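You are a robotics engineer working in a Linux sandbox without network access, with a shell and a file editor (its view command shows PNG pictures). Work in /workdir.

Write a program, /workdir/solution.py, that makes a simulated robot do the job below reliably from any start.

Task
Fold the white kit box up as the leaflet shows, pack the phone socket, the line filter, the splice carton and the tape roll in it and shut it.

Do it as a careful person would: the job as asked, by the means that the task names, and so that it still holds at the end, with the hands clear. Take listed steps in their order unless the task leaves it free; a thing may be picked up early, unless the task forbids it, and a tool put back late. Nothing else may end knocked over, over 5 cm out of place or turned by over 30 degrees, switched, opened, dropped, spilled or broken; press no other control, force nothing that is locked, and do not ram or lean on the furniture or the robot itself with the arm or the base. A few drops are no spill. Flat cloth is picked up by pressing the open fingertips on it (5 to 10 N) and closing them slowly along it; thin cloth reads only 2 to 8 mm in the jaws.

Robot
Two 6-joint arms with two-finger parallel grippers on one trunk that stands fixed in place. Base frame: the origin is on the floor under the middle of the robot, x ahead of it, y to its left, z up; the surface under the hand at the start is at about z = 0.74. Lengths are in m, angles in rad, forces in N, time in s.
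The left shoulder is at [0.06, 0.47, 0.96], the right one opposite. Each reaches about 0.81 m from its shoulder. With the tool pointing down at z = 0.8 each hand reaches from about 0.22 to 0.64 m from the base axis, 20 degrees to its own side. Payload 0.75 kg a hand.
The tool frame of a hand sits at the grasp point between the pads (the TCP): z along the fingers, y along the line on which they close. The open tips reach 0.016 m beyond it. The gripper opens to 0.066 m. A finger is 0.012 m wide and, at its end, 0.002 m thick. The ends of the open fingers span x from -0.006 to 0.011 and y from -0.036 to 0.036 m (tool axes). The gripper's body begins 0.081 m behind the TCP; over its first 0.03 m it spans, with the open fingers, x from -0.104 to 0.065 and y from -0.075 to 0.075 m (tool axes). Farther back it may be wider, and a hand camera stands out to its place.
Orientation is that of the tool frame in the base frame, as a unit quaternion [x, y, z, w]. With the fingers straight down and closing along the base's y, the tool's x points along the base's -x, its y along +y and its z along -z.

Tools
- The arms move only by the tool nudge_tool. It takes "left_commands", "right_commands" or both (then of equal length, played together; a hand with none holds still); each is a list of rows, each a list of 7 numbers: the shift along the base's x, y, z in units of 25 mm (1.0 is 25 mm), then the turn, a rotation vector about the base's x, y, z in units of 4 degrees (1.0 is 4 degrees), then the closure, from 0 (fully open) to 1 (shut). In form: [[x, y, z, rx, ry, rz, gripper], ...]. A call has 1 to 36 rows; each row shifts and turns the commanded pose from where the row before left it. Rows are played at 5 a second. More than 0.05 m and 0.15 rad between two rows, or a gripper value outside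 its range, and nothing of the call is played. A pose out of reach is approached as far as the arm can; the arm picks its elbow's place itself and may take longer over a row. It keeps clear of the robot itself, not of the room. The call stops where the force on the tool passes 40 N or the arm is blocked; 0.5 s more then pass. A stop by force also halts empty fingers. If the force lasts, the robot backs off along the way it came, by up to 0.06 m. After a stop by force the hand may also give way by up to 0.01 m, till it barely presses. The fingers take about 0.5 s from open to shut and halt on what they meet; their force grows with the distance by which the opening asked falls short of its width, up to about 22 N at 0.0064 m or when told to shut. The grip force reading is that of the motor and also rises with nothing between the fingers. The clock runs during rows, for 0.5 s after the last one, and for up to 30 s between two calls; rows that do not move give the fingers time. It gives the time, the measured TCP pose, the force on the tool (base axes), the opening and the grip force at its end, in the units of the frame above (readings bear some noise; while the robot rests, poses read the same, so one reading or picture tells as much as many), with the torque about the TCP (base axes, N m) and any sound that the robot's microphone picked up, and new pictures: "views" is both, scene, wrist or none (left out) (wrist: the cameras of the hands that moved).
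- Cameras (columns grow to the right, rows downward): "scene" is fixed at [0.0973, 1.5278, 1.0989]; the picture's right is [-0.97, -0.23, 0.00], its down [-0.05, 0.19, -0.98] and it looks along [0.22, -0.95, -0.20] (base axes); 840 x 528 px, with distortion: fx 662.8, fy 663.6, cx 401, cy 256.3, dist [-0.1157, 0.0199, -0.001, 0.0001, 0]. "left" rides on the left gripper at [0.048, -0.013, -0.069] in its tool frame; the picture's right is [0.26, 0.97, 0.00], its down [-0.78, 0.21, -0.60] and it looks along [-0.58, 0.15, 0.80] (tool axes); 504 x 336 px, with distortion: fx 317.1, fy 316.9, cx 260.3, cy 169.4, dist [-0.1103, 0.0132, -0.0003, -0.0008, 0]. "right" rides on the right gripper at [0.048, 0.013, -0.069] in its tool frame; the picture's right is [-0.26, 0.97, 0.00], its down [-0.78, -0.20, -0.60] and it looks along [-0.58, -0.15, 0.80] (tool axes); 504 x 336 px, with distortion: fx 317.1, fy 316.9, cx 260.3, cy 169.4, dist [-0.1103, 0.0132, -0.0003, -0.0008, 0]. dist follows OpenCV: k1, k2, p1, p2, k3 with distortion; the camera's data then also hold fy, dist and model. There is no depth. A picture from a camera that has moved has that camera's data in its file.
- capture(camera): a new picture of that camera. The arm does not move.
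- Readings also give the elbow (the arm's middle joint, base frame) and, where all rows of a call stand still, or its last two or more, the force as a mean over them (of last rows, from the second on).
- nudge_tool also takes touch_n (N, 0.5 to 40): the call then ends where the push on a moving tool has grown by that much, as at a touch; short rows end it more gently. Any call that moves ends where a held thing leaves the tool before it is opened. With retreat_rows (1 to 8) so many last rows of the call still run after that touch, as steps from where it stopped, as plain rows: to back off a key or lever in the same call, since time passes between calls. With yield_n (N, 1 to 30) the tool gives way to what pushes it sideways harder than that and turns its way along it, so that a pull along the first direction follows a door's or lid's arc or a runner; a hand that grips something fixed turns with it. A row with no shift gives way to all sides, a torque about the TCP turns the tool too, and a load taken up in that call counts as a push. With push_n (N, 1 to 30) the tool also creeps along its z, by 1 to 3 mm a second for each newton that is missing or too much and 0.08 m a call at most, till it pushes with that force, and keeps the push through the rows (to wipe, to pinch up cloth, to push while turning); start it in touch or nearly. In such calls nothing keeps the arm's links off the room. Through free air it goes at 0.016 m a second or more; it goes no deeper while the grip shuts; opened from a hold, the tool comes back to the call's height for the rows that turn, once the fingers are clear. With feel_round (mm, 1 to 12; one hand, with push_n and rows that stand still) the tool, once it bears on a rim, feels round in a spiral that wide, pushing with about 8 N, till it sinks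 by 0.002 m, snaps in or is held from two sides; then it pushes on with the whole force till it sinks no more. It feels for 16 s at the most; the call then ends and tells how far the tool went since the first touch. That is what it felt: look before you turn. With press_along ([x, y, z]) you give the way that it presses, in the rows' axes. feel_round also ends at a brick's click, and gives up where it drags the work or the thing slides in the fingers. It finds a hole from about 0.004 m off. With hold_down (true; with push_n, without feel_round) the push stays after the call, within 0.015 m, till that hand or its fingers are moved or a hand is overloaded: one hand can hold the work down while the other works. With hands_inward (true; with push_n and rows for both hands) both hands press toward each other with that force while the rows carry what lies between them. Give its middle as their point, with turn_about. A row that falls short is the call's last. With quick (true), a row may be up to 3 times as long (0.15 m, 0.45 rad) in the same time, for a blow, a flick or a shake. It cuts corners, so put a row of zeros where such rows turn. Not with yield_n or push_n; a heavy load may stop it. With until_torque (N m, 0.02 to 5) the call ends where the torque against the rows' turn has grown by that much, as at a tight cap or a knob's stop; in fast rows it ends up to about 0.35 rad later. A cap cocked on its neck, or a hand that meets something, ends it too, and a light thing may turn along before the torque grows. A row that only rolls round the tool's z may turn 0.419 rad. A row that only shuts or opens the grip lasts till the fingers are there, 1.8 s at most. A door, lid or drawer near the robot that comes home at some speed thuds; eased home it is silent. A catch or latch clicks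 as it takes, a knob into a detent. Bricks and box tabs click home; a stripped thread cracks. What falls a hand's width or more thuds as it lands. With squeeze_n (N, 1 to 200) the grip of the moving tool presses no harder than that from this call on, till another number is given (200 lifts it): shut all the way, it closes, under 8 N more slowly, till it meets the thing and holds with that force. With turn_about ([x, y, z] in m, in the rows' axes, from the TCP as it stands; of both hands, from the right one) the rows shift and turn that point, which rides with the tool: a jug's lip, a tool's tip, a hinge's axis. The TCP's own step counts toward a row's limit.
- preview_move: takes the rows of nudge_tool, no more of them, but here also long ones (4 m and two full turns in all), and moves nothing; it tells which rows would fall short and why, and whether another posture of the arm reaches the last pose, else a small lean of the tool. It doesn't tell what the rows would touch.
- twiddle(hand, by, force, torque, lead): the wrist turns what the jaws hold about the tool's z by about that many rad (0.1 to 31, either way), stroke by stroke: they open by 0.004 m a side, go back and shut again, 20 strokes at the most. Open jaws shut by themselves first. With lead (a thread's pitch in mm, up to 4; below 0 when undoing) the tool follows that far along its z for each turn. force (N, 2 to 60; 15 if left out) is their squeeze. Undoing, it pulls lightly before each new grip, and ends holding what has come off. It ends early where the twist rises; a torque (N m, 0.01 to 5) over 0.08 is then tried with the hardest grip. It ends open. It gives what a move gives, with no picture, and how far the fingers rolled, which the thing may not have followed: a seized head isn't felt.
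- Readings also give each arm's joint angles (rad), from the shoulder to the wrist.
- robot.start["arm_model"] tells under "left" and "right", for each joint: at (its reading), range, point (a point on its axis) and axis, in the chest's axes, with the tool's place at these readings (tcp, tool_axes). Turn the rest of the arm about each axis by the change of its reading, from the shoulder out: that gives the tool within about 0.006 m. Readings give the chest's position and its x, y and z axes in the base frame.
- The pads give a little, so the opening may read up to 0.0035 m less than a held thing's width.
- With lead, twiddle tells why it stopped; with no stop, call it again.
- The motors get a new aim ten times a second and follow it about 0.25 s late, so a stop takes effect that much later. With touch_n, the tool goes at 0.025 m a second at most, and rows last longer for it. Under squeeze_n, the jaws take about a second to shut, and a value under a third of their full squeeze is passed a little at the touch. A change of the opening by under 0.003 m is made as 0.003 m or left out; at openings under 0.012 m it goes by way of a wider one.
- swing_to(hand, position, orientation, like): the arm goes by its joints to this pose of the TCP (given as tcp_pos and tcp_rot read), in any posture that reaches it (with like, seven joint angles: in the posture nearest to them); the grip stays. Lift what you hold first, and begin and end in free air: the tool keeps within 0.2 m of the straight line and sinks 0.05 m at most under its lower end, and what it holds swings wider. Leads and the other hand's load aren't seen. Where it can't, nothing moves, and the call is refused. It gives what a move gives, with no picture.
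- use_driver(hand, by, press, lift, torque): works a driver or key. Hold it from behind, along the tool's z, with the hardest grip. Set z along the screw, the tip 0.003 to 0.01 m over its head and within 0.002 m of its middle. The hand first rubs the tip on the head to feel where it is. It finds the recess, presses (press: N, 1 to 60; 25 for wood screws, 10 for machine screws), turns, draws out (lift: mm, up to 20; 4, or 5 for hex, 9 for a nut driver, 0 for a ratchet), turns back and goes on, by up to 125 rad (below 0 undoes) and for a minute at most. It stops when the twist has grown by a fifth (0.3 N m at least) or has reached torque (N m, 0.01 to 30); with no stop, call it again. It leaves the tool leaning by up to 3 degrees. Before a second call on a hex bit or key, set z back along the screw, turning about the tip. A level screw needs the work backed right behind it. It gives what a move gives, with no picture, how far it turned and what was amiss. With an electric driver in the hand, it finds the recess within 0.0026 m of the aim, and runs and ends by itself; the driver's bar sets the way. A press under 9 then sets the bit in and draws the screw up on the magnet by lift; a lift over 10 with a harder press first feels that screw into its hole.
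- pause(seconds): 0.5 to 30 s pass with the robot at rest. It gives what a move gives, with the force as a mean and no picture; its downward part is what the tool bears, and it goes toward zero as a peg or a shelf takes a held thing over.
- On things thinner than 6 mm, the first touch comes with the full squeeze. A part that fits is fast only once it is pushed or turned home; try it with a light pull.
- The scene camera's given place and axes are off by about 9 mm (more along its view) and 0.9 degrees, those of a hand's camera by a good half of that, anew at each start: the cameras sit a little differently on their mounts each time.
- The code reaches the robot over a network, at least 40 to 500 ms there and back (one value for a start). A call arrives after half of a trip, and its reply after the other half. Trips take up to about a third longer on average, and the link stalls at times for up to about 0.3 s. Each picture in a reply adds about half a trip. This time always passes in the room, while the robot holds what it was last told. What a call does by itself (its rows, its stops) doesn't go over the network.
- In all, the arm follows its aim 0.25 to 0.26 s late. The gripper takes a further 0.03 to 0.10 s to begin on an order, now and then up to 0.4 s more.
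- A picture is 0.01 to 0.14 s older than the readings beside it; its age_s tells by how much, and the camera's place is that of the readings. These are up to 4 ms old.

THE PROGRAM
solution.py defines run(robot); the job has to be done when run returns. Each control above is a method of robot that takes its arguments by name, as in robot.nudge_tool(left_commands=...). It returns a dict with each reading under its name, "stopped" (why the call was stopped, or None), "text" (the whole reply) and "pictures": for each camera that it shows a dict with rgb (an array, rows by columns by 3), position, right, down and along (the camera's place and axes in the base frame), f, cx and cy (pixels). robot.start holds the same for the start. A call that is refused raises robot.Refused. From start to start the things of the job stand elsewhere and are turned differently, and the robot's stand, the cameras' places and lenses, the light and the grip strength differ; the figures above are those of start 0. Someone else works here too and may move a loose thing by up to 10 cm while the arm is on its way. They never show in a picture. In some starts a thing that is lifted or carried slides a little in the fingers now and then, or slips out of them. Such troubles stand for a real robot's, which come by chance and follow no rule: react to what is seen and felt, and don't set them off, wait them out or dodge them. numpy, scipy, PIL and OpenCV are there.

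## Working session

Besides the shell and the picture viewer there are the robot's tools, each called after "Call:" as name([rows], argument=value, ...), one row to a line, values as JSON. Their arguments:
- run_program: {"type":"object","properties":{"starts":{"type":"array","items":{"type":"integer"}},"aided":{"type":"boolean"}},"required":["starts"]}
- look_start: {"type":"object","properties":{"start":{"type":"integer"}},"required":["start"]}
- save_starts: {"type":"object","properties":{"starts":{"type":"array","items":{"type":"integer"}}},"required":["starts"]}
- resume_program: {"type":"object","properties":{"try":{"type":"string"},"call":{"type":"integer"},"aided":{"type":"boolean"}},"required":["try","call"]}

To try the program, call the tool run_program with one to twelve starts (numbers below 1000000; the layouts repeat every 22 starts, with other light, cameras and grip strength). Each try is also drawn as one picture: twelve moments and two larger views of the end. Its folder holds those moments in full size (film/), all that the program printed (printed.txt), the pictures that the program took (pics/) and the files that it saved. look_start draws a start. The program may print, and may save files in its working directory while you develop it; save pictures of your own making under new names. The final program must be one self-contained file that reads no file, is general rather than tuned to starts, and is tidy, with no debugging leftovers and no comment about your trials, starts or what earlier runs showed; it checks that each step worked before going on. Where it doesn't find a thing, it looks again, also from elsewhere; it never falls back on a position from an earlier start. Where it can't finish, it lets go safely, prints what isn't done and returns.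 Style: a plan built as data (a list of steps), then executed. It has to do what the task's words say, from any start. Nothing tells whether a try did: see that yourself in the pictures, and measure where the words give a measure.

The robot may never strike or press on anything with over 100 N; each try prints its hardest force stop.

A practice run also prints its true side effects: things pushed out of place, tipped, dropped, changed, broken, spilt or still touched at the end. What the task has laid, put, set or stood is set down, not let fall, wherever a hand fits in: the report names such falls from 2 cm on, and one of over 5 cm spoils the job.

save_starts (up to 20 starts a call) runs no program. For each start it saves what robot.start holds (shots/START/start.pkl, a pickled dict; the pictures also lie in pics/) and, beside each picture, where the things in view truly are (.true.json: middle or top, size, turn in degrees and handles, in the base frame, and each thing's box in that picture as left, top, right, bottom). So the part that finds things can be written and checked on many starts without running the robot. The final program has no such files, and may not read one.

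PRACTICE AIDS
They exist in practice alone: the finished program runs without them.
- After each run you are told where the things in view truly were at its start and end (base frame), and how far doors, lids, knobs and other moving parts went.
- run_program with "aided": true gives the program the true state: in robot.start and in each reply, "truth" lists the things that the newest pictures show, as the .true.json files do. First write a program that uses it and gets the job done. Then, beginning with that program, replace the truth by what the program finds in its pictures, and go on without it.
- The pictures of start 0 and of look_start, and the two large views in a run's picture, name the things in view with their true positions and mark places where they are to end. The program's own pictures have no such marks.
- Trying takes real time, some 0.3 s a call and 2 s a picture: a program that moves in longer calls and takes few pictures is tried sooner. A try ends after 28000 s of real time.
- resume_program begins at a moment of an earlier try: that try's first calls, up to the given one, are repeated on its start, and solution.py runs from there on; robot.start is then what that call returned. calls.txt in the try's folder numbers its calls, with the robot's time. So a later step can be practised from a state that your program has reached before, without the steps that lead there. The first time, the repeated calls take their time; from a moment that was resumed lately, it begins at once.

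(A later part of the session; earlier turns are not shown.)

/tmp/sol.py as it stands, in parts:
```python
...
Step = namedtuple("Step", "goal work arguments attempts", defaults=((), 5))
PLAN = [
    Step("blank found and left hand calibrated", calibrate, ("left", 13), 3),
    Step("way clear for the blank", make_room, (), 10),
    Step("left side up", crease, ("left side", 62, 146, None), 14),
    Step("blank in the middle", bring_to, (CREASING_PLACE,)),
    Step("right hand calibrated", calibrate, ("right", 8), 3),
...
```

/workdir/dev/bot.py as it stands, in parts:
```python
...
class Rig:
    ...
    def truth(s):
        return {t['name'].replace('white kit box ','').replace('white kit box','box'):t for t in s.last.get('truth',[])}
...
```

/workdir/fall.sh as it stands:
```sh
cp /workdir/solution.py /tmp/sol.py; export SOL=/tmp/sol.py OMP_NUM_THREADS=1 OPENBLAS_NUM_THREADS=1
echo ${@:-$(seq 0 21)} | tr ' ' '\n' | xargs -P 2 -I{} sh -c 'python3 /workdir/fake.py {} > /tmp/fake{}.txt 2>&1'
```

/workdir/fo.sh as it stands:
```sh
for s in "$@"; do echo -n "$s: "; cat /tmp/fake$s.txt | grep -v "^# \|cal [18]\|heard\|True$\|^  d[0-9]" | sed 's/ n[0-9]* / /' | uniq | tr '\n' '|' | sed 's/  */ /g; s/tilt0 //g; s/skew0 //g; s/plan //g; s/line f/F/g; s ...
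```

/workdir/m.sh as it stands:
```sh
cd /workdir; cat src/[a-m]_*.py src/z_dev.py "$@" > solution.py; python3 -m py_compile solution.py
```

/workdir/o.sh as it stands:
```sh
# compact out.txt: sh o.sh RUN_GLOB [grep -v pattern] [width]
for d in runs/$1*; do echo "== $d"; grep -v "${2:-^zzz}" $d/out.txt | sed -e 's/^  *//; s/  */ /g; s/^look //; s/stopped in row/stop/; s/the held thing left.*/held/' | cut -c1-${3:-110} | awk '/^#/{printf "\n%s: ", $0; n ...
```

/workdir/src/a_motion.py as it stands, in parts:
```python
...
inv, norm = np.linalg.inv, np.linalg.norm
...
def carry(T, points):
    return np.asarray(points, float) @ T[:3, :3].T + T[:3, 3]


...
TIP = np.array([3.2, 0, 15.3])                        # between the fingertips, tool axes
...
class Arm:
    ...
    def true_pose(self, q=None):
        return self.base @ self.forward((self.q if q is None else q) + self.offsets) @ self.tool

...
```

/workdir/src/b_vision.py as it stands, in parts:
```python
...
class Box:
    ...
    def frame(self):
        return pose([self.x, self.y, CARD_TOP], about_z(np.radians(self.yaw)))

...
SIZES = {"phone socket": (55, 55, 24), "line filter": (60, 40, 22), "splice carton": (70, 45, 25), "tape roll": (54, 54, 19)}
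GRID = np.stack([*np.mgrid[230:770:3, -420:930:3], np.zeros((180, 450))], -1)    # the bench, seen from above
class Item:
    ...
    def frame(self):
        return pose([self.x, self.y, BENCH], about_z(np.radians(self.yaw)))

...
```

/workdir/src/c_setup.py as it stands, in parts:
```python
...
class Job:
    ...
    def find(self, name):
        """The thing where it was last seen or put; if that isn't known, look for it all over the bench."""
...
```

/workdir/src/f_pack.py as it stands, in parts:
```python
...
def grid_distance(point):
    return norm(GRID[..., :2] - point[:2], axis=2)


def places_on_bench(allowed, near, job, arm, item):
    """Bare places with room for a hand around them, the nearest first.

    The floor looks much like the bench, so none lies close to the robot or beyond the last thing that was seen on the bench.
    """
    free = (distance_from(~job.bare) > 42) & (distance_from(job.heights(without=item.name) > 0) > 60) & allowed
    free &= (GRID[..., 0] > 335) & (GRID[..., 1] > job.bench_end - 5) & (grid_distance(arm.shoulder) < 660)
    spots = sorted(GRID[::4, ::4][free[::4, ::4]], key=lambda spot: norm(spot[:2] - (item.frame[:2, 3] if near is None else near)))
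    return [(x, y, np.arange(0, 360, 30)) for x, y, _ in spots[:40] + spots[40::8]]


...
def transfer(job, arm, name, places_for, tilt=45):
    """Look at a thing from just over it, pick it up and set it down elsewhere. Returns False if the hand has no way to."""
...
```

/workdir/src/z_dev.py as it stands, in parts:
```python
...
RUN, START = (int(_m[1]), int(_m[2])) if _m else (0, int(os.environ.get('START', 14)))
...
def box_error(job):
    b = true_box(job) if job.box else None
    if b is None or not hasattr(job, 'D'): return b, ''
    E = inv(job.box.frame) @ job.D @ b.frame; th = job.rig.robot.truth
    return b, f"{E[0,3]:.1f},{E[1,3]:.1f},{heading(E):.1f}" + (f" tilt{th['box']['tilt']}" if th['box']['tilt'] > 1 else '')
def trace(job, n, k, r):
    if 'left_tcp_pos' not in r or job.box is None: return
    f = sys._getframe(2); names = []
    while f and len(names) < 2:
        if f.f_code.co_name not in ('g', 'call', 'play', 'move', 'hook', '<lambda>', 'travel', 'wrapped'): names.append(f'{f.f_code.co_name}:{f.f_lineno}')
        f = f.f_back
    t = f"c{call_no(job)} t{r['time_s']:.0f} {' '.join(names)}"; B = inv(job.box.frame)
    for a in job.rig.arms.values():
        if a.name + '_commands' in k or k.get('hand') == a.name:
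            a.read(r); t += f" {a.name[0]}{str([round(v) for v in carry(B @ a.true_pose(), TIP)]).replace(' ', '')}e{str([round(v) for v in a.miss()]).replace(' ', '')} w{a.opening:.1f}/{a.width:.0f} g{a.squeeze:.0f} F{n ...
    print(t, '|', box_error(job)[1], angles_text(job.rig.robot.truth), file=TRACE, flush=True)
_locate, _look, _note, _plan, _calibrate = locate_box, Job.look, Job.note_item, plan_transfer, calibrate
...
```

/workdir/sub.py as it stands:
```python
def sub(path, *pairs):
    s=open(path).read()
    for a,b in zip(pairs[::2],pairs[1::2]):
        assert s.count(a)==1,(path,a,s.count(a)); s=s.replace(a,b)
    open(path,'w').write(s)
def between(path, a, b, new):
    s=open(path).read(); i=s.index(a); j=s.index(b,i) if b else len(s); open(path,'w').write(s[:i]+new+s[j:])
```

```bash
cd /workdir; python3 - <<'E'
from sub import *
sub('src/f_pack.py','''    spots = sorted(GRID[::4, ::4][free[::4, ::4]], key=lambda spot: norm(spot[:2] - (item.frame[:2, 3] if near is None else near)))
''','''    near = item.frame[:2, 3] if near is None else near
    spots = sorted(GRID[::4, ::4][free[::4, ::4]], key=lambda spot: norm(spot[:2] - near) + 4 * max(spot[0] - 470, 0))
''')
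sub('src/z_dev.py','''    print(t, '|', box_error(job)[1]''','''    if 'transfer' in t or 'set_down' in t:
        for a in job.rig.arms.values():
            for nm in SIZES:
                th = job.rig.robot.truth.get(nm)
                if th and hasattr(job, 'D') and a.name + '_commands' in k:
                    p = carry(job.D, np.array(th['centre']) * 1000); d = p - carry(a.true_pose(), TIP)
                    if norm(d) < 60: t += f" {nm[:4]}{str([round(v) for v in d]).replace(' ', '')}t{th.get('tilt')}"
    print(t, '|', box_error(job)[1]''')
E
cat > src/x10.py <<'E'
def shuffle(job, k):
    names = [n for n in SIZES if n in job.items or n in job.lost]; name = names[k % len(names)]; item = job.find(name)
    if getattr(job, 'done_k', None) == k and name in job.items: return True
    allowed = (grid_distance(item.frame[:, 3]) > 150) & (grid_distance(job.left.shoulder) < 600)
    transfer(job, job.left, name, partial(places_on_bench, allowed, np.array([380, 650 if item.y < 300 else 0]))); job.done_k = k
if START >= 1000: PLAN[2:] = [Step(f'shuffle {k}', shuffle, (k,), 4) for k in range(12)]
E
sh m.sh src/x10.py; sh fall.sh 1020 16; sh fo.sh 1020 16
```

```text
1020: The box is folded, packed and shut.| l S -> 350,672| l F tilt45 -> 470,732| l C None| l C tilt24 -> 494,828| l S -> 374,0| l F None| l C -> 350,672| l S -> 434,828| l F -> 374,0| l C -> 482,744| l S -> 350,672| l F -> 386,768| l C -> 374,0| l S -> 482,744| l F -> 458,900| l C -> 350,672|real 6 sim 439.9999999999996 |||

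16: The box is folded, packed and shut.| l C tilt46 -> 470,600| l S tilt24 -> 408,87| l F None| r F None| l F tilt24 -> 338,-24| l F -> 340,104| l C -> 427,162| l T None| r T tilt34 skew15 -> 338,-24| l T -> 349,169|real 23 sim 1122.8 |||
```

Call:
run_program(starts=[22,25,29,38,1012,1020,1022,1025], aided=true)

```text
start 22: the program ran to its end; ended at 1439 s after 485 calls; force stops 0; side effects: none; picture: runs/060_start22/film.png
truly, at the start (base frame, m): white kit box middle [0.441, 0.353, 0.741], turned 50.0 degrees; phone socket middle [0.381, 0.015, 0.752], turned -127.0 degrees; white kit box inside top [0.44, 0.354, 0.742], turned 50.0 degrees; line filter middle [0.464, -0.051, 0.751], turned 79.0 degrees; splice carton middle [0.352, 0.113, 0.752], turned -99.0 degrees; tape roll middle [0.558, 0.056, 0.749], turned -12.0 degrees; white kit box left side middle [0.366, 0.263, 0.741], turned to -0.0 degrees (shut 90.0, open 0.0); white kit box front wall middle [0.534, 0.276, 0.741], turned to 0.0 degrees (shut 90.0, open 0.0); white kit box wall top middle [0.555, 0.258, 0.741], turned to -0.0 degrees (shut 90.0, open 0.0); white kit box left front ear middle [0.46, 0.186, 0.741], turned to 0.0 degrees (shut 90.0, open 0.0); white kit box right side middle [0.516, 0.444, 0.741], turned to -0.0 degrees (shut 90.0, open 0.0); white kit box back wall middle [0.348, 0.431, 0.741], turned to -0.1 degrees (shut 90.0, open 0.0); white kit box inner wall middle [0.577, 0.24, 0.741], turned to -0.0 degrees (shut 90.0, open 0.0); white kit box left back ear middle [0.274, 0.34, 0.741], turned to -0.0 degrees (shut 90.0, open 0.0); white kit box right front ear middle [0.609, 0.366, 0.741], turned to 0.0 degrees (shut 90.0, open 0.0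); white kit box right back ear middle [0.423, 0.52, 0.741], turned to -0.0 degrees (shut 90.0, open 0.0)
truly, at the end (base frame, m): white kit box back wall middle [0.392, 0.227, 0.767], turned to 87.8 degrees (shut 90.0, open 0.0); white kit box lid middle [0.392, 0.137, 0.79], turned to 94.1 degrees (shut 90.0, open 0.0); white kit box left lid wing middle [0.304, 0.134, 0.769], turned to 89.7 degrees (shut 90.0, open 0.0); white kit box left side middle [0.301, 0.132, 0.767], turned to 91.3 degrees (shut 90.0, open 0.0); white kit box right side middle [0.482, 0.131, 0.767], turned to 90.4 degrees (shut 90.0, open 0.0); white kit box wall top middle [0.391, 0.039, 0.793], turned to 94.5 degrees (shut 90.0, open 0.0); white kit box lid flap middle [0.391, 0.046, 0.765], turned to 85.8 degrees (shut 90.0, open 0.0); white kit box inner wall middle [0.391, 0.042, 0.767], turned to 84.7 degrees (shut 90.0, open 0.0); white kit box front wall middle [0.391, 0.037, 0.767], turned to 89.5 degrees (shut 90.0, open 0.0)
truly, parts that move: white kit box left side turns from 90 (shut) to 0 (open) degrees: -0 at the start, -0 to 146.4 on the way, 91.3 at the end; white kit box front wall turns from 90 (shut) to 0 (open) degrees: 0 at the start, -0.1 to 93.8 on the way, 89.5 at the end; white kit box wall top turns from 90 (shut) to 0 (open) degrees: -0 at the start, -0.1 to 101.5 on the way, 94.5 at the end; white kit box left front ear turns from 90 (shut) to 0 (open) degrees: 0 at the start, -18.3 to 135.3 on the way, 89.6 at the end; white kit box right side turns from 90 (shut) to 0 (open) degrees: -0 at the start, -0 to 147.6 on the way, 90.4 at the end; white kit box back wall turns from 90 (shut) to 0 (open) degrees: -0.1 at the start, -3.1 to 90.5 on the way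, 87.8 at the end; white kit box inner wall turns from 90 (shut) to 0 (open) degrees: -0 at the start, -0.1 to 98.3 on the way, 84.7 at the end; white kit box left back ear turns from 90 (shut) to 0 (open) degrees: -0 at the start, -18.2 to 140.4 on the way, 89.6 at the end
The box is folded, packed and shut.

start 25: the program ran to its end; ended at 1554 s after 491 calls; force stops 0; side effects: none; picture: runs/060_start25/film.png
truly, at the start (base frame, m): white kit box middle [0.48, 0.017, 0.741], turned 5.0 degrees; phone socket middle [0.362, -0.23, 0.752], turned -29.0 degrees; white kit box inside top [0.48, 0.018, 0.742], turned 5.0 degrees; line filter middle [0.44, -0.242, 0.751], turned -89.0 degrees; splice carton middle [0.613, -0.266, 0.752], turned -68.0 degrees; tape roll middle [0.515, -0.204, 0.751], turned 107.0 degrees; white kit box inner wall middle [0.496, -0.16, 0.741], turned to 0.0 degrees (shut 90.0, open 0.0); white kit box left side middle [0.364, 0.006, 0.741], turned to -0.0 degrees (shut 90.0, open 0.0); white kit box left back ear middle [0.354, 0.126, 0.741], turned to 0.0 degrees (shut 90.0, open 0.0); white kit box wall top middle [0.493, -0.132, 0.741], turned to -0.0 degrees (shut 90.0, open 0.0); white kit box left front ear middle [0.374, -0.115, 0.741], turned to -0.0 degrees (shut 90.0, open 0.0); white kit box front wall middle [0.491, -0.104, 0.741], turned to 0.0 degrees (shut 90.0, open 0.0); white kit box back wall middle [0.47, 0.137, 0.741], turned to 0.0 degrees (shut 90.0, open 0.0); white kit box left lid wing middle [0.351, 0.248, 0.741], turned to 0.0 degrees (shut 90.0, open 0.0); white kit box right front ear middle [0.607, -0.094, 0.741], turned to -0.0 degrees (shut 90.0, open 0.0); white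 kit box lid middle [0.46, 0.253, 0.741], turned to 0.0 degrees (shut 90.0, open 0.0)
truly, at the end (base frame, m): white kit box middle [0.364, 0.154, 0.741], turned 1.0 degrees; phone socket middle [0.362, -0.23, 0.752], turned -29.0 degrees; white kit box inside top [0.364, 0.155, 0.742], turned 1.0 degrees; line filter middle [0.44, -0.242, 0.751], turned -89.0 degrees; splice carton middle [0.613, -0.266, 0.752], turned -68.0 degrees; tape roll middle [0.512, -0.202, 0.749], turned 111.0 degrees; white kit box left lid wing middle [0.275, 0.395, 0.762], turned to 94.5 degrees (shut 90.0, open 0.0); white kit box lid flap middle [0.36, 0.491, 0.761], turned to 68.1 degrees (shut 90.0, open 0.0); white kit box left back ear middle [0.263, 0.273, 0.766], turned to -7.5 degrees (shut 90.0, open 0.0); white kit box lid middle [0.361, 0.392, 0.741], turned to -0.0 degrees (shut 90.0, open 0.0); white kit box right lid wing middle [0.45, 0.397, 0.762], turned to 84.3 degrees (shut 90.0, open 0.0); white kit box back wall middle [0.362, 0.275, 0.741], turned to 0.0 degrees (shut 90.0, open 0.0); white kit box right back ear middle [0.46, 0.275, 0.766], turned to -5.8 degrees (shut 90.0, open 0.0); white kit box left side middle [0.268, 0.153, 0.767], turned to 79.4 degrees (shut 90.0, open 0.0); white kit box right side middle [0.459, 0.155, 0.767], turned to 80.6 degrees (shut 90.0, open 0.0); white kit box left front ear middle [0.298, 0.056, 0.772], turned to 79.4 degrees (shut 90.0, open 0.0)
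truly, parts that move: white kit box inner wall turns from 90 (shut) to 0 (open) degrees: 0 at the start, -0.1 to 109.8 on the way, 67.8 at the end; white kit box left side turns from 90 (shut) to 0 (open) degrees: -0 at the start, -0 to 146.7 on the way, 79.4 at the end; white kit box left back ear turns from 90 (shut) to 0 (open) degrees: 0 at the start, -22.3 to 0.1 on the way, -7.5 at the end; white kit box wall top turns from 90 (shut) to 0 (open) degrees: -0 at the start, -0.1 to 26.5 on the way, 13.6 at the end; white kit box left front ear turns from 90 (shut) to 0 (open) degrees: -0 at the start, -22.4 to 132.8 on the way, 79.4 at the end; white kit box front wall turns from 90 (shut) to 0 (open) degrees: 0 at the start, -0.1 to 94.3 on the way, 50.4 at the end; white kit box back wall turns from 90 (shut) to 0 (open) degrees: 0 at the start, -0.9 to 0.6 on the way, 0 at the end; white kit box left lid wing turns from 90 (shut) to 0 (open) degrees: 0 at the start, 0 to 171.6 on the way, 94.5 at the end
Not done: inner wall rolled and its tabs home; back ears in; back wall and lid up; phone socket packed; line filter packed; splice carton packed; tape roll packed; lid shut

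start 29: the program ran to its end; ended at 2083 s after 612 calls; force stops 0; side effects: none; picture: runs/060_start29/film.png
truly, at the start (base frame, m): white kit box middle [0.514, 0.222, 0.741], turned -15.0 degrees; phone socket middle [0.405, -0.054, 0.752], turned -1.0 degrees; white kit box inside top [0.514, 0.223, 0.742], turned -15.0 degrees; line filter middle [0.351, 0.026, 0.751], turned -33.0 degrees; splice carton middle [0.514, -0.051, 0.752], turned -98.0 degrees; tape roll middle [0.598, -0.104, 0.749], turned 145.0 degrees; white kit box left front ear middle [0.369, 0.136, 0.741], turned to 0.0 degrees (shut 90.0, open 0.0); white kit box inner wall middle [0.467, 0.052, 0.741], turned to -0.0 degrees (shut 90.0, open 0.0); white kit box left side middle [0.401, 0.253, 0.741], turned to -0.0 degrees (shut 90.0, open 0.0); white kit box wall top middle [0.474, 0.079, 0.741], turned to -0.0 degrees (shut 90.0, open 0.0); white kit box front wall middle [0.482, 0.106, 0.741], turned to 0.0 degrees (shut 90.0, open 0.0); white kit box left back ear middle [0.433, 0.369, 0.741], turned to -0.0 degrees (shut 90.0, open 0.0); white kit box right front ear middle [0.594, 0.074, 0.741], turned to 0.0 degrees (shut 90.0, open 0.0); white kit box back wall middle [0.546, 0.339, 0.741], turned to -0.1 degrees (shut 90.0, open 0.0); white kit box right side middle [0.626, 0.191, 0.741], turned to -0.0 degrees (shut 90.0, open 0.0)
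truly, at the end (base frame, m): white kit box middle [0.388, 0.143, 0.741], turned 0.0 degrees; phone socket middle [0.559, 0.661, 0.752], turned 1.0 degrees; white kit box inside top [0.388, 0.144, 0.742], turned 0.0 degrees; line filter middle [0.346, 0.639, 0.751], turned -30.0 degrees; splice carton middle [0.66, 0.638, 0.752], turned -39.0 degrees; tape roll middle [0.598, -0.104, 0.749], turned 145.0 degrees; white kit box left lid wing middle [0.298, 0.384, 0.762], turned to 87.2 degrees (shut 90.0, open 0.0); white kit box lid flap middle [0.386, 0.48, 0.762], turned to 68.8 degrees (shut 90.0, open 0.0); white kit box lid middle [0.387, 0.381, 0.741], turned to -0.0 degrees (shut 90.0, open 0.0); white kit box left back ear middle [0.289, 0.262, 0.766], turned to -6.9 degrees (shut 90.0, open 0.0); white kit box right lid wing middle [0.473, 0.385, 0.762], turned to 94.5 degrees (shut 90.0, open 0.0); white kit box back wall middle [0.387, 0.264, 0.741], turned to 0.0 degrees (shut 90.0, open 0.0); white kit box right back ear middle [0.486, 0.263, 0.766], turned to -7.7 degrees (shut 90.0, open 0.0); white kit box left side middle [0.293, 0.142, 0.767], turned to 80.4 degrees (shut 90.0, open 0.0); white kit box right side middle [0.483, 0.144, 0.767], turned to 81.9 degrees (shut 90.0, open 0.0); white kit box left front ear middle [0.322, 0.045, 0.771], turned to 80.2 degrees (shut 90.0, open 0.0)
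truly, parts that move: white kit box left front ear turns from 90 (shut) to 0 (open) degrees: 0 at the start, -20.5 to 134.9 on the way, 80.2 at the end; white kit box inner wall turns from 90 (shut) to 0 (open) degrees: -0 at the start, -0.1 to 109.6 on the way, 66.3 at the end; white kit box left side turns from 90 (shut) to 0 (open) degrees: -0 at the start, -0 to 147.2 on the way, 80.4 at the end; white kit box wall top turns from 90 (shut) to 0 (open) degrees: -0 at the start, -0.2 to 27.1 on the way, 13.2 at the end; white kit box front wall turns from 90 (shut) to 0 (open) degrees: 0 at the start, -0.1 to 93.5 on the way, 50.8 at the end; white kit box left back ear turns from 90 (shut) to 0 (open) degrees: -0 at the start, -20.4 to 0.1 on the way, -6.9 at the end; white kit box right front ear turns from 90 (shut) to 0 (open) degrees: 0 at the start, -25.5 to 135.6 on the way, 81.4 at the end; white kit box back wall turns from 90 (shut) to 0 (open) degrees: -0.1 at the start, -3.9 to 0.6 on the way, 0 at the end
way clear for the blank: the line filter is not held as planned
inner wall rolled and its tabs home: the inner wall sits on the ears
inner wall rolled and its tabs home: the inner wall sits on the ears
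Not done: inner wall rolled and its tabs home; back ears in; back wall and lid up; phone socket packed; line filter packed; splice carton packed; tape roll packed; lid shut

start 38: the program ran to its end; ended at 156 s after 54 calls; force stops 0; side effects: none; picture: runs/060_start38/film.png
truly, at the start (base frame, m): white kit box middle [0.352, 0.08, 0.741], turned 5.0 degrees; phone socket middle [0.306, -0.151, 0.753], turned 6.0 degrees; white kit box inside top [0.352, 0.082, 0.742], turned 5.0 degrees; line filter middle [0.616, 0.094, 0.751], turned -132.0 degrees; splice carton middle [0.478, -0.124, 0.754], turned 129.0 degrees; tape roll middle [0.663, -0.128, 0.749], turned 175.0 degrees; white kit box inner wall middle [0.368, -0.096, 0.741], turned to -0.0 degrees (shut 90.0, open 0.0); white kit box wall top middle [0.366, -0.068, 0.741], turned to -0.0 degrees (shut 90.0, open 0.0); white kit box front wall middle [0.363, -0.04, 0.741], turned to 0.0 degrees (shut 90.0, open 0.0); white kit box left side middle [0.236, 0.07, 0.741], turned to -0.0 degrees (shut 90.0, open 0.0); white kit box left front ear middle [0.247, -0.051, 0.741], turned to -0.0 degrees (shut 90.0, open 0.0); white kit box right front ear middle [0.479, -0.03, 0.741], turned to -0.0 degrees (shut 90.0, open 0.0); white kit box left back ear middle [0.225, 0.189, 0.741], turned to 0.0 degrees (shut 90.0, open 0.0); white kit box back wall middle [0.341, 0.201, 0.741], turned to 0.0 degrees (shut 90.0, open 0.0); white kit box left lid wing middle [0.222, 0.311, 0.741], turned to -0.0 degrees (shut 90.0, open 0.0); white kit box right side middle [0.469, 0.091, 0.741], turned to 0.0 degrees (shut 90.0, open 0.0)
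truly, at the end (base frame, m): white kit box middle [0.352, 0.081, 0.741], turned 5.0 degrees; phone socket middle [0.306, -0.151, 0.753], turned 6.0 degrees; white kit box inside top [0.352, 0.082, 0.742], turned 5.0 degrees; line filter middle [0.616, 0.094, 0.751], turned -132.0 degrees; tape roll middle [0.663, -0.128, 0.749], turned 175.0 degrees; white kit box left side middle [0.235, 0.07, 0.741], turned to -0.0 degrees (shut 90.0, open 0.0); white kit box left back ear middle [0.225, 0.189, 0.741], turned to -0.0 degrees (shut 90.0, open 0.0); white kit box left front ear middle [0.247, -0.051, 0.741], turned to -0.0 degrees (shut 90.0, open 0.0); white kit box back wall middle [0.341, 0.201, 0.741], turned to 0.0 degrees (shut 90.0, open 0.0); white kit box front wall middle [0.363, -0.04, 0.741], turned to 0.0 degrees (shut 90.0, open 0.0); white kit box wall top middle [0.366, -0.068, 0.741], turned to -0.0 degrees (shut 90.0, open 0.0); white kit box inner wall middle [0.368, -0.096, 0.741], turned to -0.0 degrees (shut 90.0, open 0.0); white kit box right side middle [0.469, 0.091, 0.741], turned to 0.0 degrees (shut 90.0, open 0.0); white kit box left lid wing middle [0.222, 0.311, 0.741], turned to -0.0 degrees (shut 90.0, open 0.0); white kit box right back ear middle [0.457, 0.211, 0.741], turned to 0.0 degrees (shut 90.0, open 0.0); white kit box lid middle [0.33, 0.317, 0.741], turned to -0.0 degrees (shut 90.0, open 0.0)
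truly, parts that move: white kit box inner wall turns from 90 (shut) to 0 (open) degrees: -0 at the start, -0 to -0 on the way, -0 at the end; white kit box wall top turns from 90 (shut) to 0 (open) degrees: -0 at the start, -0 to -0 on the way, -0 at the end; white kit box front wall turns from 90 (shut) to 0 (open) degrees: 0 at the start, 0 to 0 on the way, 0 at the end; white kit box left side turns from 90 (shut) to 0 (open) degrees: -0 at the start, -0 to -0 on the way, -0 at the end; white kit box left front ear turns from 90 (shut) to 0 (open) degrees: -0 at the start, -0 to -0 on the way, -0 at the end; white kit box right front ear turns from 90 (shut) to 0 (open) degrees: -0 at the start, -0 to -0 on the way, -0 at the end; white kit box left back ear turns from 90 (shut) to 0 (open) degrees: 0 at the start, 0 to 0 on the way, -0 at the end; white kit box back wall turns from 90 (shut) to 0 (open) degrees: 0 at the start, 0 to 0 on the way, 0 at the end
left side up: a move was stopped: out of reach
left side up: a move was stopped: out of reach

start 1012: the program ran to its end; ended at 517 s after 202 calls; force stops 0; side effects: none; picture: runs/060_start1012/film.png
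truly, at the start (base frame, m): white kit box middle [0.441, 0.353, 0.741], turned 50.0 degrees; phone socket middle [0.381, 0.015, 0.752], turned -127.0 degrees; white kit box inside top [0.44, 0.354, 0.742], turned 50.0 degrees; line filter middle [0.464, -0.051, 0.751], turned 79.0 degrees; splice carton middle [0.352, 0.113, 0.752], turned -99.0 degrees; tape roll middle [0.558, 0.056, 0.749], turned -12.0 degrees; white kit box left side middle [0.366, 0.263, 0.741], turned to -0.0 degrees (shut 90.0, open 0.0); white kit box left back ear middle [0.274, 0.34, 0.741], turned to -0.0 degrees (shut 90.0, open 0.0); white kit box back wall middle [0.348, 0.431, 0.741], turned to -0.1 degrees (shut 90.0, open 0.0); white kit box left front ear middle [0.46, 0.186, 0.741], turned to 0.0 degrees (shut 90.0, open 0.0); white kit box left lid wing middle [0.186, 0.424, 0.741], turned to 0.0 degrees (shut 90.0, open 0.0); white kit box front wall middle [0.534, 0.276, 0.741], turned to 0.0 degrees (shut 90.0, open 0.0); white kit box lid middle [0.258, 0.505, 0.741], turned to 0.1 degrees (shut 90.0, open 0.0); white kit box right side middle [0.516, 0.444, 0.741], turned to -0.0 degrees (shut 90.0, open 0.0); white kit box right back ear middle [0.423, 0.52, 0.741], turned to -0.0 degrees (shut 90.0, open 0.0); white kit box wall top middle [0.555, 0.258, 0.741], turned to -0.0 degrees (shut 90.0, open 0.0)
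truly, at the end (base frame, m): white kit box middle [0.441, 0.353, 0.741], turned 50.0 degrees; phone socket middle [0.457, 0.063, 0.752], turned -121.0 degrees; white kit box inside top [0.44, 0.354, 0.742], turned 50.0 degrees; line filter middle [0.358, 0.099, 0.751], turned 90.0 degrees; splice carton middle [0.462, 0.605, 0.752], turned -89.0 degrees; tape roll middle [0.377, 0.671, 0.749], turned -13.0 degrees; white kit box back wall middle [0.348, 0.431, 0.741], turned to -0.1 degrees (shut 90.0, open 0.0); white kit box left back ear middle [0.274, 0.34, 0.741], turned to -0.0 degrees (shut 90.0, open 0.0); white kit box lid middle [0.258, 0.505, 0.741], turned to 0.1 degrees (shut 90.0, open 0.0); white kit box left lid wing middle [0.186, 0.424, 0.741], turned to 0.0 degrees (shut 90.0, open 0.0); white kit box left side middle [0.366, 0.263, 0.741], turned to -0.0 degrees (shut 90.0, open 0.0); white kit box right back ear middle [0.423, 0.52, 0.741], turned to -0.0 degrees (shut 90.0, open 0.0); white kit box right lid wing middle [0.324, 0.591, 0.741], turned to 0.0 degrees (shut 90.0, open 0.0); white kit box right side middle [0.516, 0.444, 0.741], turned to -0.0 degrees (shut 90.0, open 0.0); white kit box lid flap middle [0.171, 0.577, 0.741], turned to -0.0 degrees (shut 90.0, open 0.0); white kit box front wall middle [0.534, 0.276, 0.741], turned to 0.0 degrees (shut 90.0, open 0.0)
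truly, parts that move: white kit box left side turns from 90 (shut) to 0 (open) degrees: -0 at the start, -0 to -0 on the way, -0 at the end; white kit box left back ear turns from 90 (shut) to 0 (open) degrees: -0 at the start, -0 to -0 on the way, -0 at the end; white kit box back wall turns from 90 (shut) to 0 (open) degrees: -0.1 at the start, -0.1 to -0.1 on the way, -0.1 at the end; white kit box left front ear turns from 90 (shut) to 0 (open) degrees: 0 at the start, 0 to 0 on the way, 0 at the end; white kit box left lid wing turns from 90 (shut) to 0 (open) degrees: 0 at the start, 0 to 0 on the way, 0 at the end; white kit box front wall turns from 90 (shut) to 0 (open) degrees: 0 at the start, 0 to 0 on the way, 0 at the end; white kit box lid turns from 90 (shut) to 0 (open) degrees: 0.1 at the start, 0.1 to 0.1 on the way, 0.1 at the end; white kit box right side turns from 90 (shut) to 0 (open) degrees: -0 at the start, -0 to -0 on the way, -0 at the end
The box is folded, packed and shut.

start 1020: the program ran to its end; ended at 237 s after 80 calls; force stops 0; side effects: none; picture: runs/060_start1020/film.png
truly, at the start (base frame, m): white kit box middle [0.468, 0.29, 0.741], turned -3.0 degrees; phone socket middle [0.363, -0.011, 0.752], turned -46.0 degrees; white kit box inside top [0.468, 0.291, 0.742], turned -3.0 degrees; line filter middle [0.476, -0.036, 0.751], turned 80.0 degrees; splice carton middle [0.377, -0.099, 0.752], turned -19.0 degrees; tape roll middle [0.56, -0.002, 0.749], turned -177.0 degrees; white kit box left front ear middle [0.346, 0.174, 0.741], turned to 0.0 degrees (shut 90.0, open 0.0); white kit box left side middle [0.351, 0.295, 0.741], turned to -0.0 degrees (shut 90.0, open 0.0); white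 kit box front wall middle [0.463, 0.169, 0.741], turned to 0.0 degrees (shut 90.0, open 0.0); white kit box inner wall middle [0.46, 0.113, 0.741], turned to -0.0 degrees (shut 90.0, open 0.0); white kit box wall top middle [0.462, 0.141, 0.741], turned to -0.0 degrees (shut 90.0, open 0.0); white kit box left back ear middle [0.357, 0.415, 0.741], turned to -0.0 degrees (shut 90.0, open 0.0); white kit box back wall middle [0.474, 0.41, 0.741], turned to -0.1 degrees (shut 90.0, open 0.0); white kit box right front ear middle [0.579, 0.163, 0.741], turned to 0.0 degrees (shut 90.0, open 0.0); white kit box right side middle [0.585, 0.285, 0.741], turned to -0.0 degrees (shut 90.0, open 0.0); white kit box right back ear middle [0.59, 0.404, 0.741], turned to -0.0 degrees (shut 90.0, open 0.0)
truly, at the end (base frame, m): white kit box middle [0.468, 0.29, 0.741], turned -3.0 degrees; phone socket middle [0.367, 0.002, 0.752], turned -59.0 degrees; white kit box inside top [0.468, 0.291, 0.742], turned -3.0 degrees; line filter middle [0.565, 0.726, 0.751], turned 120.0 degrees; splice carton middle [0.677, 0.269, 0.752], turned -30.0 degrees; tape roll middle [0.56, -0.002, 0.749], turned -177.0 degrees; white kit box left back ear middle [0.357, 0.415, 0.741], turned to -0.0 degrees (shut 90.0, open 0.0); white kit box left side middle [0.351, 0.295, 0.741], turned to -0.0 degrees (shut 90.0, open 0.0); white kit box left lid wing middle [0.371, 0.536, 0.741], turned to 0.0 degrees (shut 90.0, open 0.0); white kit box back wall middle [0.474, 0.41, 0.741], turned to -0.1 degrees (shut 90.0, open 0.0); white kit box lid middle [0.479, 0.527, 0.741], turned to 0.1 degrees (shut 90.0, open 0.0); white kit box left front ear middle [0.346, 0.174, 0.741], turned to 0.0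 degrees (shut 90.0, open 0.0); white kit box front wall middle [0.463, 0.169, 0.741], turned to 0.0 degrees (shut 90.0, open 0.0); white kit box right back ear middle [0.59, 0.404, 0.741], turned to -0.0 degrees (shut 90.0, open 0.0); white kit box lid flap middle [0.484, 0.64, 0.741], turned to -0.0 degrees (shut 90.0, open 0.0); white kit box wall top middle [0.462, 0.141, 0.741], turned to -0.0 degrees (shut 90.0, open 0.0)
truly, parts that move: white kit box left front ear turns from 90 (shut) to 0 (open) degrees: 0 at the start, 0 to 0 on the way, 0 at the end; white kit box left side turns from 90 (shut) to 0 (open) degrees: -0 at the start, -0 to -0 on the way, -0 at the end; white kit box front wall turns from 90 (shut) to 0 (open) degrees: 0 at the start, 0 to 0 on the way, 0 at the end; white kit box inner wall turns from 90 (shut) to 0 (open) degrees: -0 at the start, -0 to -0 on the way, -0 at the end; white kit box wall top turns from 90 (shut) to 0 (open) degrees: -0 at the start, -0 to -0 on the way, -0 at the end; white kit box left back ear turns from 90 (shut) to 0 (open) degrees: -0 at the start, -0 to -0 on the way, -0 at the end; white kit box back wall turns from 90 (shut) to 0 (open) degrees: -0.1 at the start, -0.1 to -0.1 on the way, -0.1 at the end; white kit box right front ear turns from 90 (shut) to 0 (open) degrees: 0 at the start, 0 to 0 on the way, 0 at the end
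The box is folded, packed and shut.

start 1022: the program ran to its end; ended at 344 s after 127 calls; force stops 0; side effects: none; picture: runs/060_start1022/film.png
truly, at the start (base frame, m): white kit box middle [0.467, 0.276, 0.741], turned -24.0 degrees; phone socket middle [0.385, -0.071, 0.752], turned 0.0 degrees; white kit box inside top [0.467, 0.277, 0.742], turned -24.0 degrees; line filter middle [0.298, 0.017, 0.751], turned 160.0 degrees; splice carton middle [0.576, -0.058, 0.752], turned -45.0 degrees; tape roll middle [0.487, -0.157, 0.749], turned 109.0 degrees; white kit box left front ear middle [0.311, 0.212, 0.741], turned to 0.0 degrees (shut 90.0, open 0.0); white kit box inner wall middle [0.396, 0.114, 0.741], turned to -0.0 degrees (shut 90.0, open 0.0); white kit box wall top middle [0.407, 0.14, 0.741], turned to -0.0 degrees (shut 90.0, open 0.0); white kit box front wall middle [0.418, 0.166, 0.741], turned to 0.0 degrees (shut 90.0, open 0.0); white kit box left side middle [0.36, 0.323, 0.741], turned to -0.0 degrees (shut 90.0, open 0.0); white kit box right front ear middle [0.525, 0.118, 0.741], turned to 0.0 degrees (shut 90.0, open 0.0)
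truly, at the end (base frame, m): white kit box middle [0.467, 0.276, 0.741], turned -24.0 degrees; phone socket middle [0.381, -0.003, 0.752], turned 0.0 degrees; white kit box inside top [0.467, 0.277, 0.742], turned -24.0 degrees; line filter middle [0.481, 0.763, 0.751], turned 150.0 degrees; splice carton middle [0.576, -0.058, 0.752], turned -45.0 degrees; tape roll middle [0.487, -0.157, 0.749], turned 109.0 degrees; white kit box left side middle [0.36, 0.323, 0.741], turned to -0.0 degrees (shut 90.0, open 0.0); white kit box left back ear middle [0.408, 0.433, 0.741], turned to -0.0 degrees (shut 90.0, open 0.0); white kit box left front ear middle [0.311, 0.212, 0.741], turned to 0.0 degrees (shut 90.0, open 0.0); white kit box back wall middle [0.516, 0.387, 0.741], turned to -0.1 degrees (shut 90.0, open 0.0); white kit box left lid wing middle [0.465, 0.541, 0.741], turned to 0.0 degrees (shut 90.0, open 0.0); white kit box front wall middle [0.418, 0.166, 0.741], turned to 0.0 degrees (shut 90.0, open 0.0); white kit box lid middle [0.563, 0.494, 0.741], turned to 0.1 degrees (shut 90.0, open 0.0); white kit box wall top middle [0.407, 0.14, 0.741], turned to -0.0 degrees (shut 90.0, open 0.0); white kit box inner wall middle [0.396, 0.114, 0.741], turned to -0.0 degrees (shut 90.0, open 0.0); white kit box right side middle [0.574, 0.229, 0.741], turned to -0.0 degrees (shut 90.0, open 0.0)
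truly, parts that move: white kit box left front ear turns from 90 (shut) to 0 (open) degrees: 0 at the start, 0 to 0 on the way, 0 at the end; white kit box inner wall turns from 90 (shut) to 0 (open) degrees: -0 at the start, -0 to -0 on the way, -0 at the end; white kit box wall top turns from 90 (shut) to 0 (open) degrees: -0 at the start, -0 to -0 on the way, -0 at the end; white kit box front wall turns from 90 (shut) to 0 (open) degrees: 0 at the start, 0 to 0 on the way, 0 at the end; white kit box left side turns from 90 (shut) to 0 (open) degrees: -0 at the start, -0 to -0 on the way, -0 at the end; white kit box right front ear turns from 90 (shut) to 0 (open) degrees: 0 at the start, 0 to 0 on the way, 0 at the end; white kit box left back ear turns from 90 (shut) to 0 (open) degrees: -0 at the start, -0 to -0 on the way, -0 at the end; white kit box right side turns from 90 (shut) to 0 (open) degrees: -0 at the start, -0 to -0 on the way, -0 at the end
The box is folded, packed and shut.

start 1025: the program ran to its end; ended at 492 s after 184 calls; force stops 0; side effects: none; picture: runs/060_start1025/film.png
truly, at the start (base frame, m): white kit box middle [0.472, 0.229, 0.741], turned 21.0 degrees; phone socket middle [0.477, -0.042, 0.752], turned -12.0 degrees; white kit box inside top [0.472, 0.231, 0.742], turned 21.0 degrees; line filter middle [0.307, 0.066, 0.751], turned -18.0 degrees; splice carton middle [0.31, -0.024, 0.752], turned 123.0 degrees; tape roll middle [0.606, -0.035, 0.749], turned -33.0 degrees; white kit box left side middle [0.363, 0.188, 0.741], turned to -0.0 degrees (shut 90.0, open 0.0); white kit box left front ear middle [0.406, 0.075, 0.741], turned to 0.0 degrees (shut 90.0, open 0.0); white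 kit box left back ear middle [0.321, 0.301, 0.741], turned to -0.0 degrees (shut 90.0, open 0.0); white kit box back wall middle [0.43, 0.342, 0.741], turned to -0.1 degrees (shut 90.0, open 0.0); white kit box inner wall middle [0.534, 0.064, 0.741], turned to -0.0 degrees (shut 90.0, open 0.0); white kit box wall top middle [0.525, 0.09, 0.741], turned to -0.0 degrees (shut 90.0, open 0.0); white kit box front wall middle [0.515, 0.116, 0.741], turned to 0.0 degrees (shut 90.0, open 0.0); white kit box left lid wing middle [0.286, 0.417, 0.741], turned to 0.0 degrees (shut 90.0, open 0.0); white kit box lid middle [0.388, 0.452, 0.741], turned to 0.1 degrees (shut 90.0, open 0.0); white kit box right side middle [0.582, 0.271, 0.741], turned to -0.0 degrees (shut 90.0, open 0.0)
truly, at the end (base frame, m): white kit box middle [0.472, 0.229, 0.741], turned 21.0 degrees; phone socket middle [0.479, 0.632, 0.752], turned 61.0 degrees; white kit box inside top [0.472, 0.231, 0.742], turned 21.0 degrees; splice carton middle [0.36, 0.657, 0.752], turned 120.0 degrees; tape roll middle [0.606, -0.035, 0.749], turned -33.0 degrees; white kit box lid middle [0.388, 0.452, 0.741], turned to 0.1 degrees (shut 90.0, open 0.0); white kit box back wall middle [0.43, 0.342, 0.741], turned to -0.1 degrees (shut 90.0, open 0.0); white kit box right lid wing middle [0.489, 0.494, 0.741], turned to 0.0 degrees (shut 90.0, open 0.0); white kit box left side middle [0.363, 0.188, 0.741], turned to -0.0 degrees (shut 90.0, open 0.0); white kit box right back ear middle [0.539, 0.383, 0.741], turned to -0.0 degrees (shut 90.0, open 0.0); white kit box right side middle [0.582, 0.271, 0.741], turned to -0.0 degrees (shut 90.0, open 0.0); white kit box left front ear middle [0.406, 0.075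, 0.741], turned to 0.0 degrees (shut 90.0, open 0.0)
truly, parts that move: white kit box left side turns from 90 (shut) to 0 (open) degrees: -0 at the start, -0 to -0 on the way, -0 at the end; white kit box left front ear turns from 90 (shut) to 0 (open) degrees: 0 at the start, 0 to 0 on the way, 0 at the end; white kit box left back ear turns from 90 (shut) to 0 (open) degrees: -0 at the start, -0 to -0 on the way, -0 at the end; white kit box back wall turns from 90 (shut) to 0 (open) degrees: -0.1 at the start, -0.1 to -0.1 on the way, -0.1 at the end; white kit box inner wall turns from 90 (shut) to 0 (open) degrees: -0 at the start, -0 to -0 on the way, -0 at the end; white kit box wall top turns from 90 (shut) to 0 (open) degrees: -0 at the start, -0 to -0 on the way, -0 at the end; white kit box front wall turns from 90 (shut) to 0 (open) degrees: 0 at the start, 0 to 0 on the way, 0 at the end; white kit box left lid wing turns from 90 (shut) to 0 (open) degrees: 0 at the start, 0 to 0 on the way, 0 at the end
shuffle 3: the phone socket is not held as planned
The box is folded, packed and shut.
```

```bash
cd /workdir; for d in runs/060*; do echo $d $(stat -c %y $d/first.pkl | cut -c12-19) $(stat -c %y $d/out.txt | cut -c12-19) $(tail -1 $d/out.txt | cut -c1-24); done; for s in 22 25 29; do sh o.sh 060_start$s | grep "^# \(12\|16\|17\|18\|20\|25\) " | cut -c1-420; done; sh o.sh 060_start38 | cut -c1-500; tail -12 runs/060_start38/trace.txt | cut -c1-120
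```

```text
runs/060_start1012 17:44:12 17:57:24 real 792 sim 516.8 |
runs/060_start1020 17:44:57 17:50:31 real 333 sim 236.6 |
runs/060_start1022 17:44:11 17:52:26 real 494 sim 343.6 |
runs/060_start1025 17:44:59 17:57:11 real 731 sim 491.7 |
runs/060_start22 17:44:12 18:20:41 real 2189 sim 1439.0 | L
runs/060_start25 17:45:00 18:26:48 real 2508 sim 1554.4 | L
runs/060_start29 17:44:11 18:37:57 real 3226 sim 2083.0 | L
runs/060_start38 17:44:57 17:48:26 real 209 sim 155.5 |
# 12 inner wall's edge raised c286 t829: c294 1.00 d0.7 -0.5,-0.5,0.0 | c303 0.97 d0.7 0.1,-0.3,0.0 WT11/11 | 
# 16 front wall up c335 t977: c351 0.73 d1.5 -1.6,0.6,0.3 FW27/25 WT13/16 | c352+ 0.95 d0.9 -0.1,0.1,0.1 FW24/25 WT17/16 | 
# 17 inner wall creased c352 t1028: c366 0.99 d0.7 -0.7,-0.2,0.1 FW7/9 WT62/61 | 
# 18 inner wall rolled and its tabs home c366 t1070: ! 383 stop 4 (right hand): held | ! 386 heard: click, click | 
# 20 back wall and lid up c412 t1204: c428 0.95 d0.9 -1.3,-0.1,-0.1 BW18/18 LID-2/-3 | 
# 25 lid shut c468 t1381: c484 1.00 d0.5 0.3,1.2,0.1 BW87/88 LID95/94 | real 2189 sim 1439.0 | LS91 RS90 LFE90 LBE90 RBE90 WT94 BW88 LID94 LW90 RW94 | 
# 12 inner wall's edge raised c268 t699: c274 0.96 d0.8 1.4,0.7,-0.2 | c283 1.00 d0.8 1.0,2.4,0.0 WT3/4 | c293 1.00 d1.0 2.1,0.7,-0.3 WT12/13 | 
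# 16 front wall up c330 t876: c345 0.85 d1.6 3.7,3.1,-0.0 FW24/23 WT15/16 | c346+ 0.61 d1.2 3.8,3.0,0.0 FW21/23 WT22/16 | c347++ 0.68 d0.7 2.1,1.9,-0.3 FW21/23 WT18/16 | c348++ 0.81 d0.8 1.4,1.3,-0.4 FL69 RS70/71 RW84 LS70/70 LW95 FW20/23 WT19/16 | 
# 17 inner wall creased c348 t968: c362 0.93 d1.1 3.2,2.4,-0.3 FW4/9 WT61/59 | c363+ 0.83 d0.6 2.3,1.1,-0.1 FW4 WT59 | 
# 18 inner wall rolled and its tabs home c363 t1042: c388 0.91 d1.5 2.1,2.7,0.1 FW43/50 WT79/75 LS79/80 RS83/81 LFE80/79 RFE79/80 | c389+ 0.83 d0.6 2.1,2.8,0.0 FW43/50 WT79/75 LS79/80 RS82/81 LFE77/79 RFE79/80 | c414 0.94 d1.6 2.5,2.5,-0.1 FW39/50 WT88/78 LS80/79 RS82/81 LFE81/79 RFE81/80 | c415+ 0.84 d0.7 2.4,5.4,-0.1 FW49/50 WT75/78 LS80/79 RS82/81 LFE89/79 RFE86/80 | c436 0.94 d2.1 1.5,5.1,-0.3 FW49/50 WT78/80 LS7
# 12 inner wall's edge raised c367 t1108: c377 0.99 d0.9 -0.3,0.9,-0.2 WT10/11 | 
# 16 front wall up c411 t1251: c426 0.82 d2.4 -1.9,2.6,-0.6 FW24/28 WT17/14 | c427+ 0.83 d0.9 -0.4,1.8,-0.2 FW26/28 WT17/14 | 
# 17 inner wall creased c427 t1303: c442 0.95 d0.7 0.5,1.7,-0.4 FW5/9 WT63/61 | 
# 18 inner wall rolled and its tabs home c442 t1350: c467 0.93 d2.2 -0.7,4.3,-0.2 FW50/50 WT74/76 LS80/80 RS83/82 LFE78/80 RFE86/81 | c468+ 0.89 d0.8 0.1,2.4,-0.2 FW46 WT78 LS81/80 RS82/82 LFE81 RFE84/81 | c489 0.97 d2.3 -1.2,2.6,-0.1 FW34/50 WT94/78 LS80/80 RS82/82 LFE83/80 RFE83/81 | c490+ 0.67 d0.8 -0.7,2.9,-0.0 FW48/50 WT76/78 LS81/80 RS82/82 LFE84/80 RFE84/81 | c491++ 0.85 d0.6 -0.2,9.2,-0.0 FW57/50 WT69/78 LS81
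== runs/060_start38

# 0 blank found and left hand calibrated c0 t0: c18 0.93 d0.8  | cal 14 [2.0, 2.0, 2.0, 3.0, 2.0, 2.0, 3.0, 2.0, 2.0, 1.0, 3.0, 2.0, 3.0, 6.0] | 
# 1 way clear for the blank c18 t64: see c21 phone 298,-154 e3,-0 | see c21 line f 609,86 e4,1 | see c21 splice 471,-129 e3,-0 | plan l splice n79 tilt46 skew0 -> 470,660  | see c22 splice 472,-128 e3,0 | plan l splice n79 tilt46 skew0 -> 470,660  | 
# 2 left side up c32 t109: ! 34 left hand out of reach, approached as far as the arm can: row 2 (row 2: the arm would meet the robot's bo | TROUBLE c34 a move was stopped: out of reach | c42 1.00 d0.7 0.6,0.3,0.0 LS1/0 | ! 44 left hand out of reach, approached as far as the arm can: row 2 (row 2: the arm would meet the robot's bo | TROUBLE c44 a move was stopped: out of reach | c52 0.95 d0.8 0.1,0.6,0.1 LS1/0 | ! 54 left hand out of reach, approached as far as the arm can: row 2 (row 2: the arm 
18:53:50
c43 t135 seat:1277 lift:1289 l[-114,9,76]e[-1,-1,0] w65.3/66 g0 F8 | 0.4,0.3,0.0 
c44 t136 seat:1278 lift:1289 l[-112,10,48]e[1,0,44] w65.3/66 g0 F5 | 0.4,0.3,0.0 
c45 t137 withdraw:1071 reach:1947 l[-112,12,48]e[0,2,0] w65.3/65 g0 F3 | 0.5,0.4,-0.0 
c46 t139 withdraw:1071 reach:1947 l[-114,8,123]e[-1,-2,5] w65.3/65 g0 F6 | 0.4,0.3,0.0 
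c47 t140 withdraw:1071 reach:1947 l[-115,8,182]e[-2,-3,4] w65.3/65 g0 F5 | 0.4,0.3,0.0 
c48 t141 swing:355 park:1058 r[-82,-474,259]e[0,0,-1] w65.9/66 g0 F2 | 0.4,0.3,0.0 
c49 t142 park:1058 withdraw:1074 r[-83,-473,258]e[0,1,-1] w65.9/66 g0 F7 | 0.4,0.3,0.0 
c50 t143 swing:355 park:1058 l[-115,7,181]e[-2,-3,2] w65.3/65 g0 F4 | 0.4,0.3,0.0 
c51 t146 park:1058 withdraw:1074 l[-22,322,259]e[0,-1,1] w65.3/65 g0 F7 | 0.4,0.4,-0.0 
c52 t151 picture_from:1086 view:1099 l[-34,216,154]e[1,2,-1] w65.3/66 g0 F2 | 0.6,0.3,0.0 
c53 t154 seat:1277 lift:1289 l[-113,10,76]e[0,0,1] w65.3/66 g0 F9 | -0.0,0.6,0.1 
c54 t156 seat:1278 lift:1289 l[-112,11,47]e[1,1,43] w65.3/66 g0 F3 | -0.0,0.6,0.1 
```

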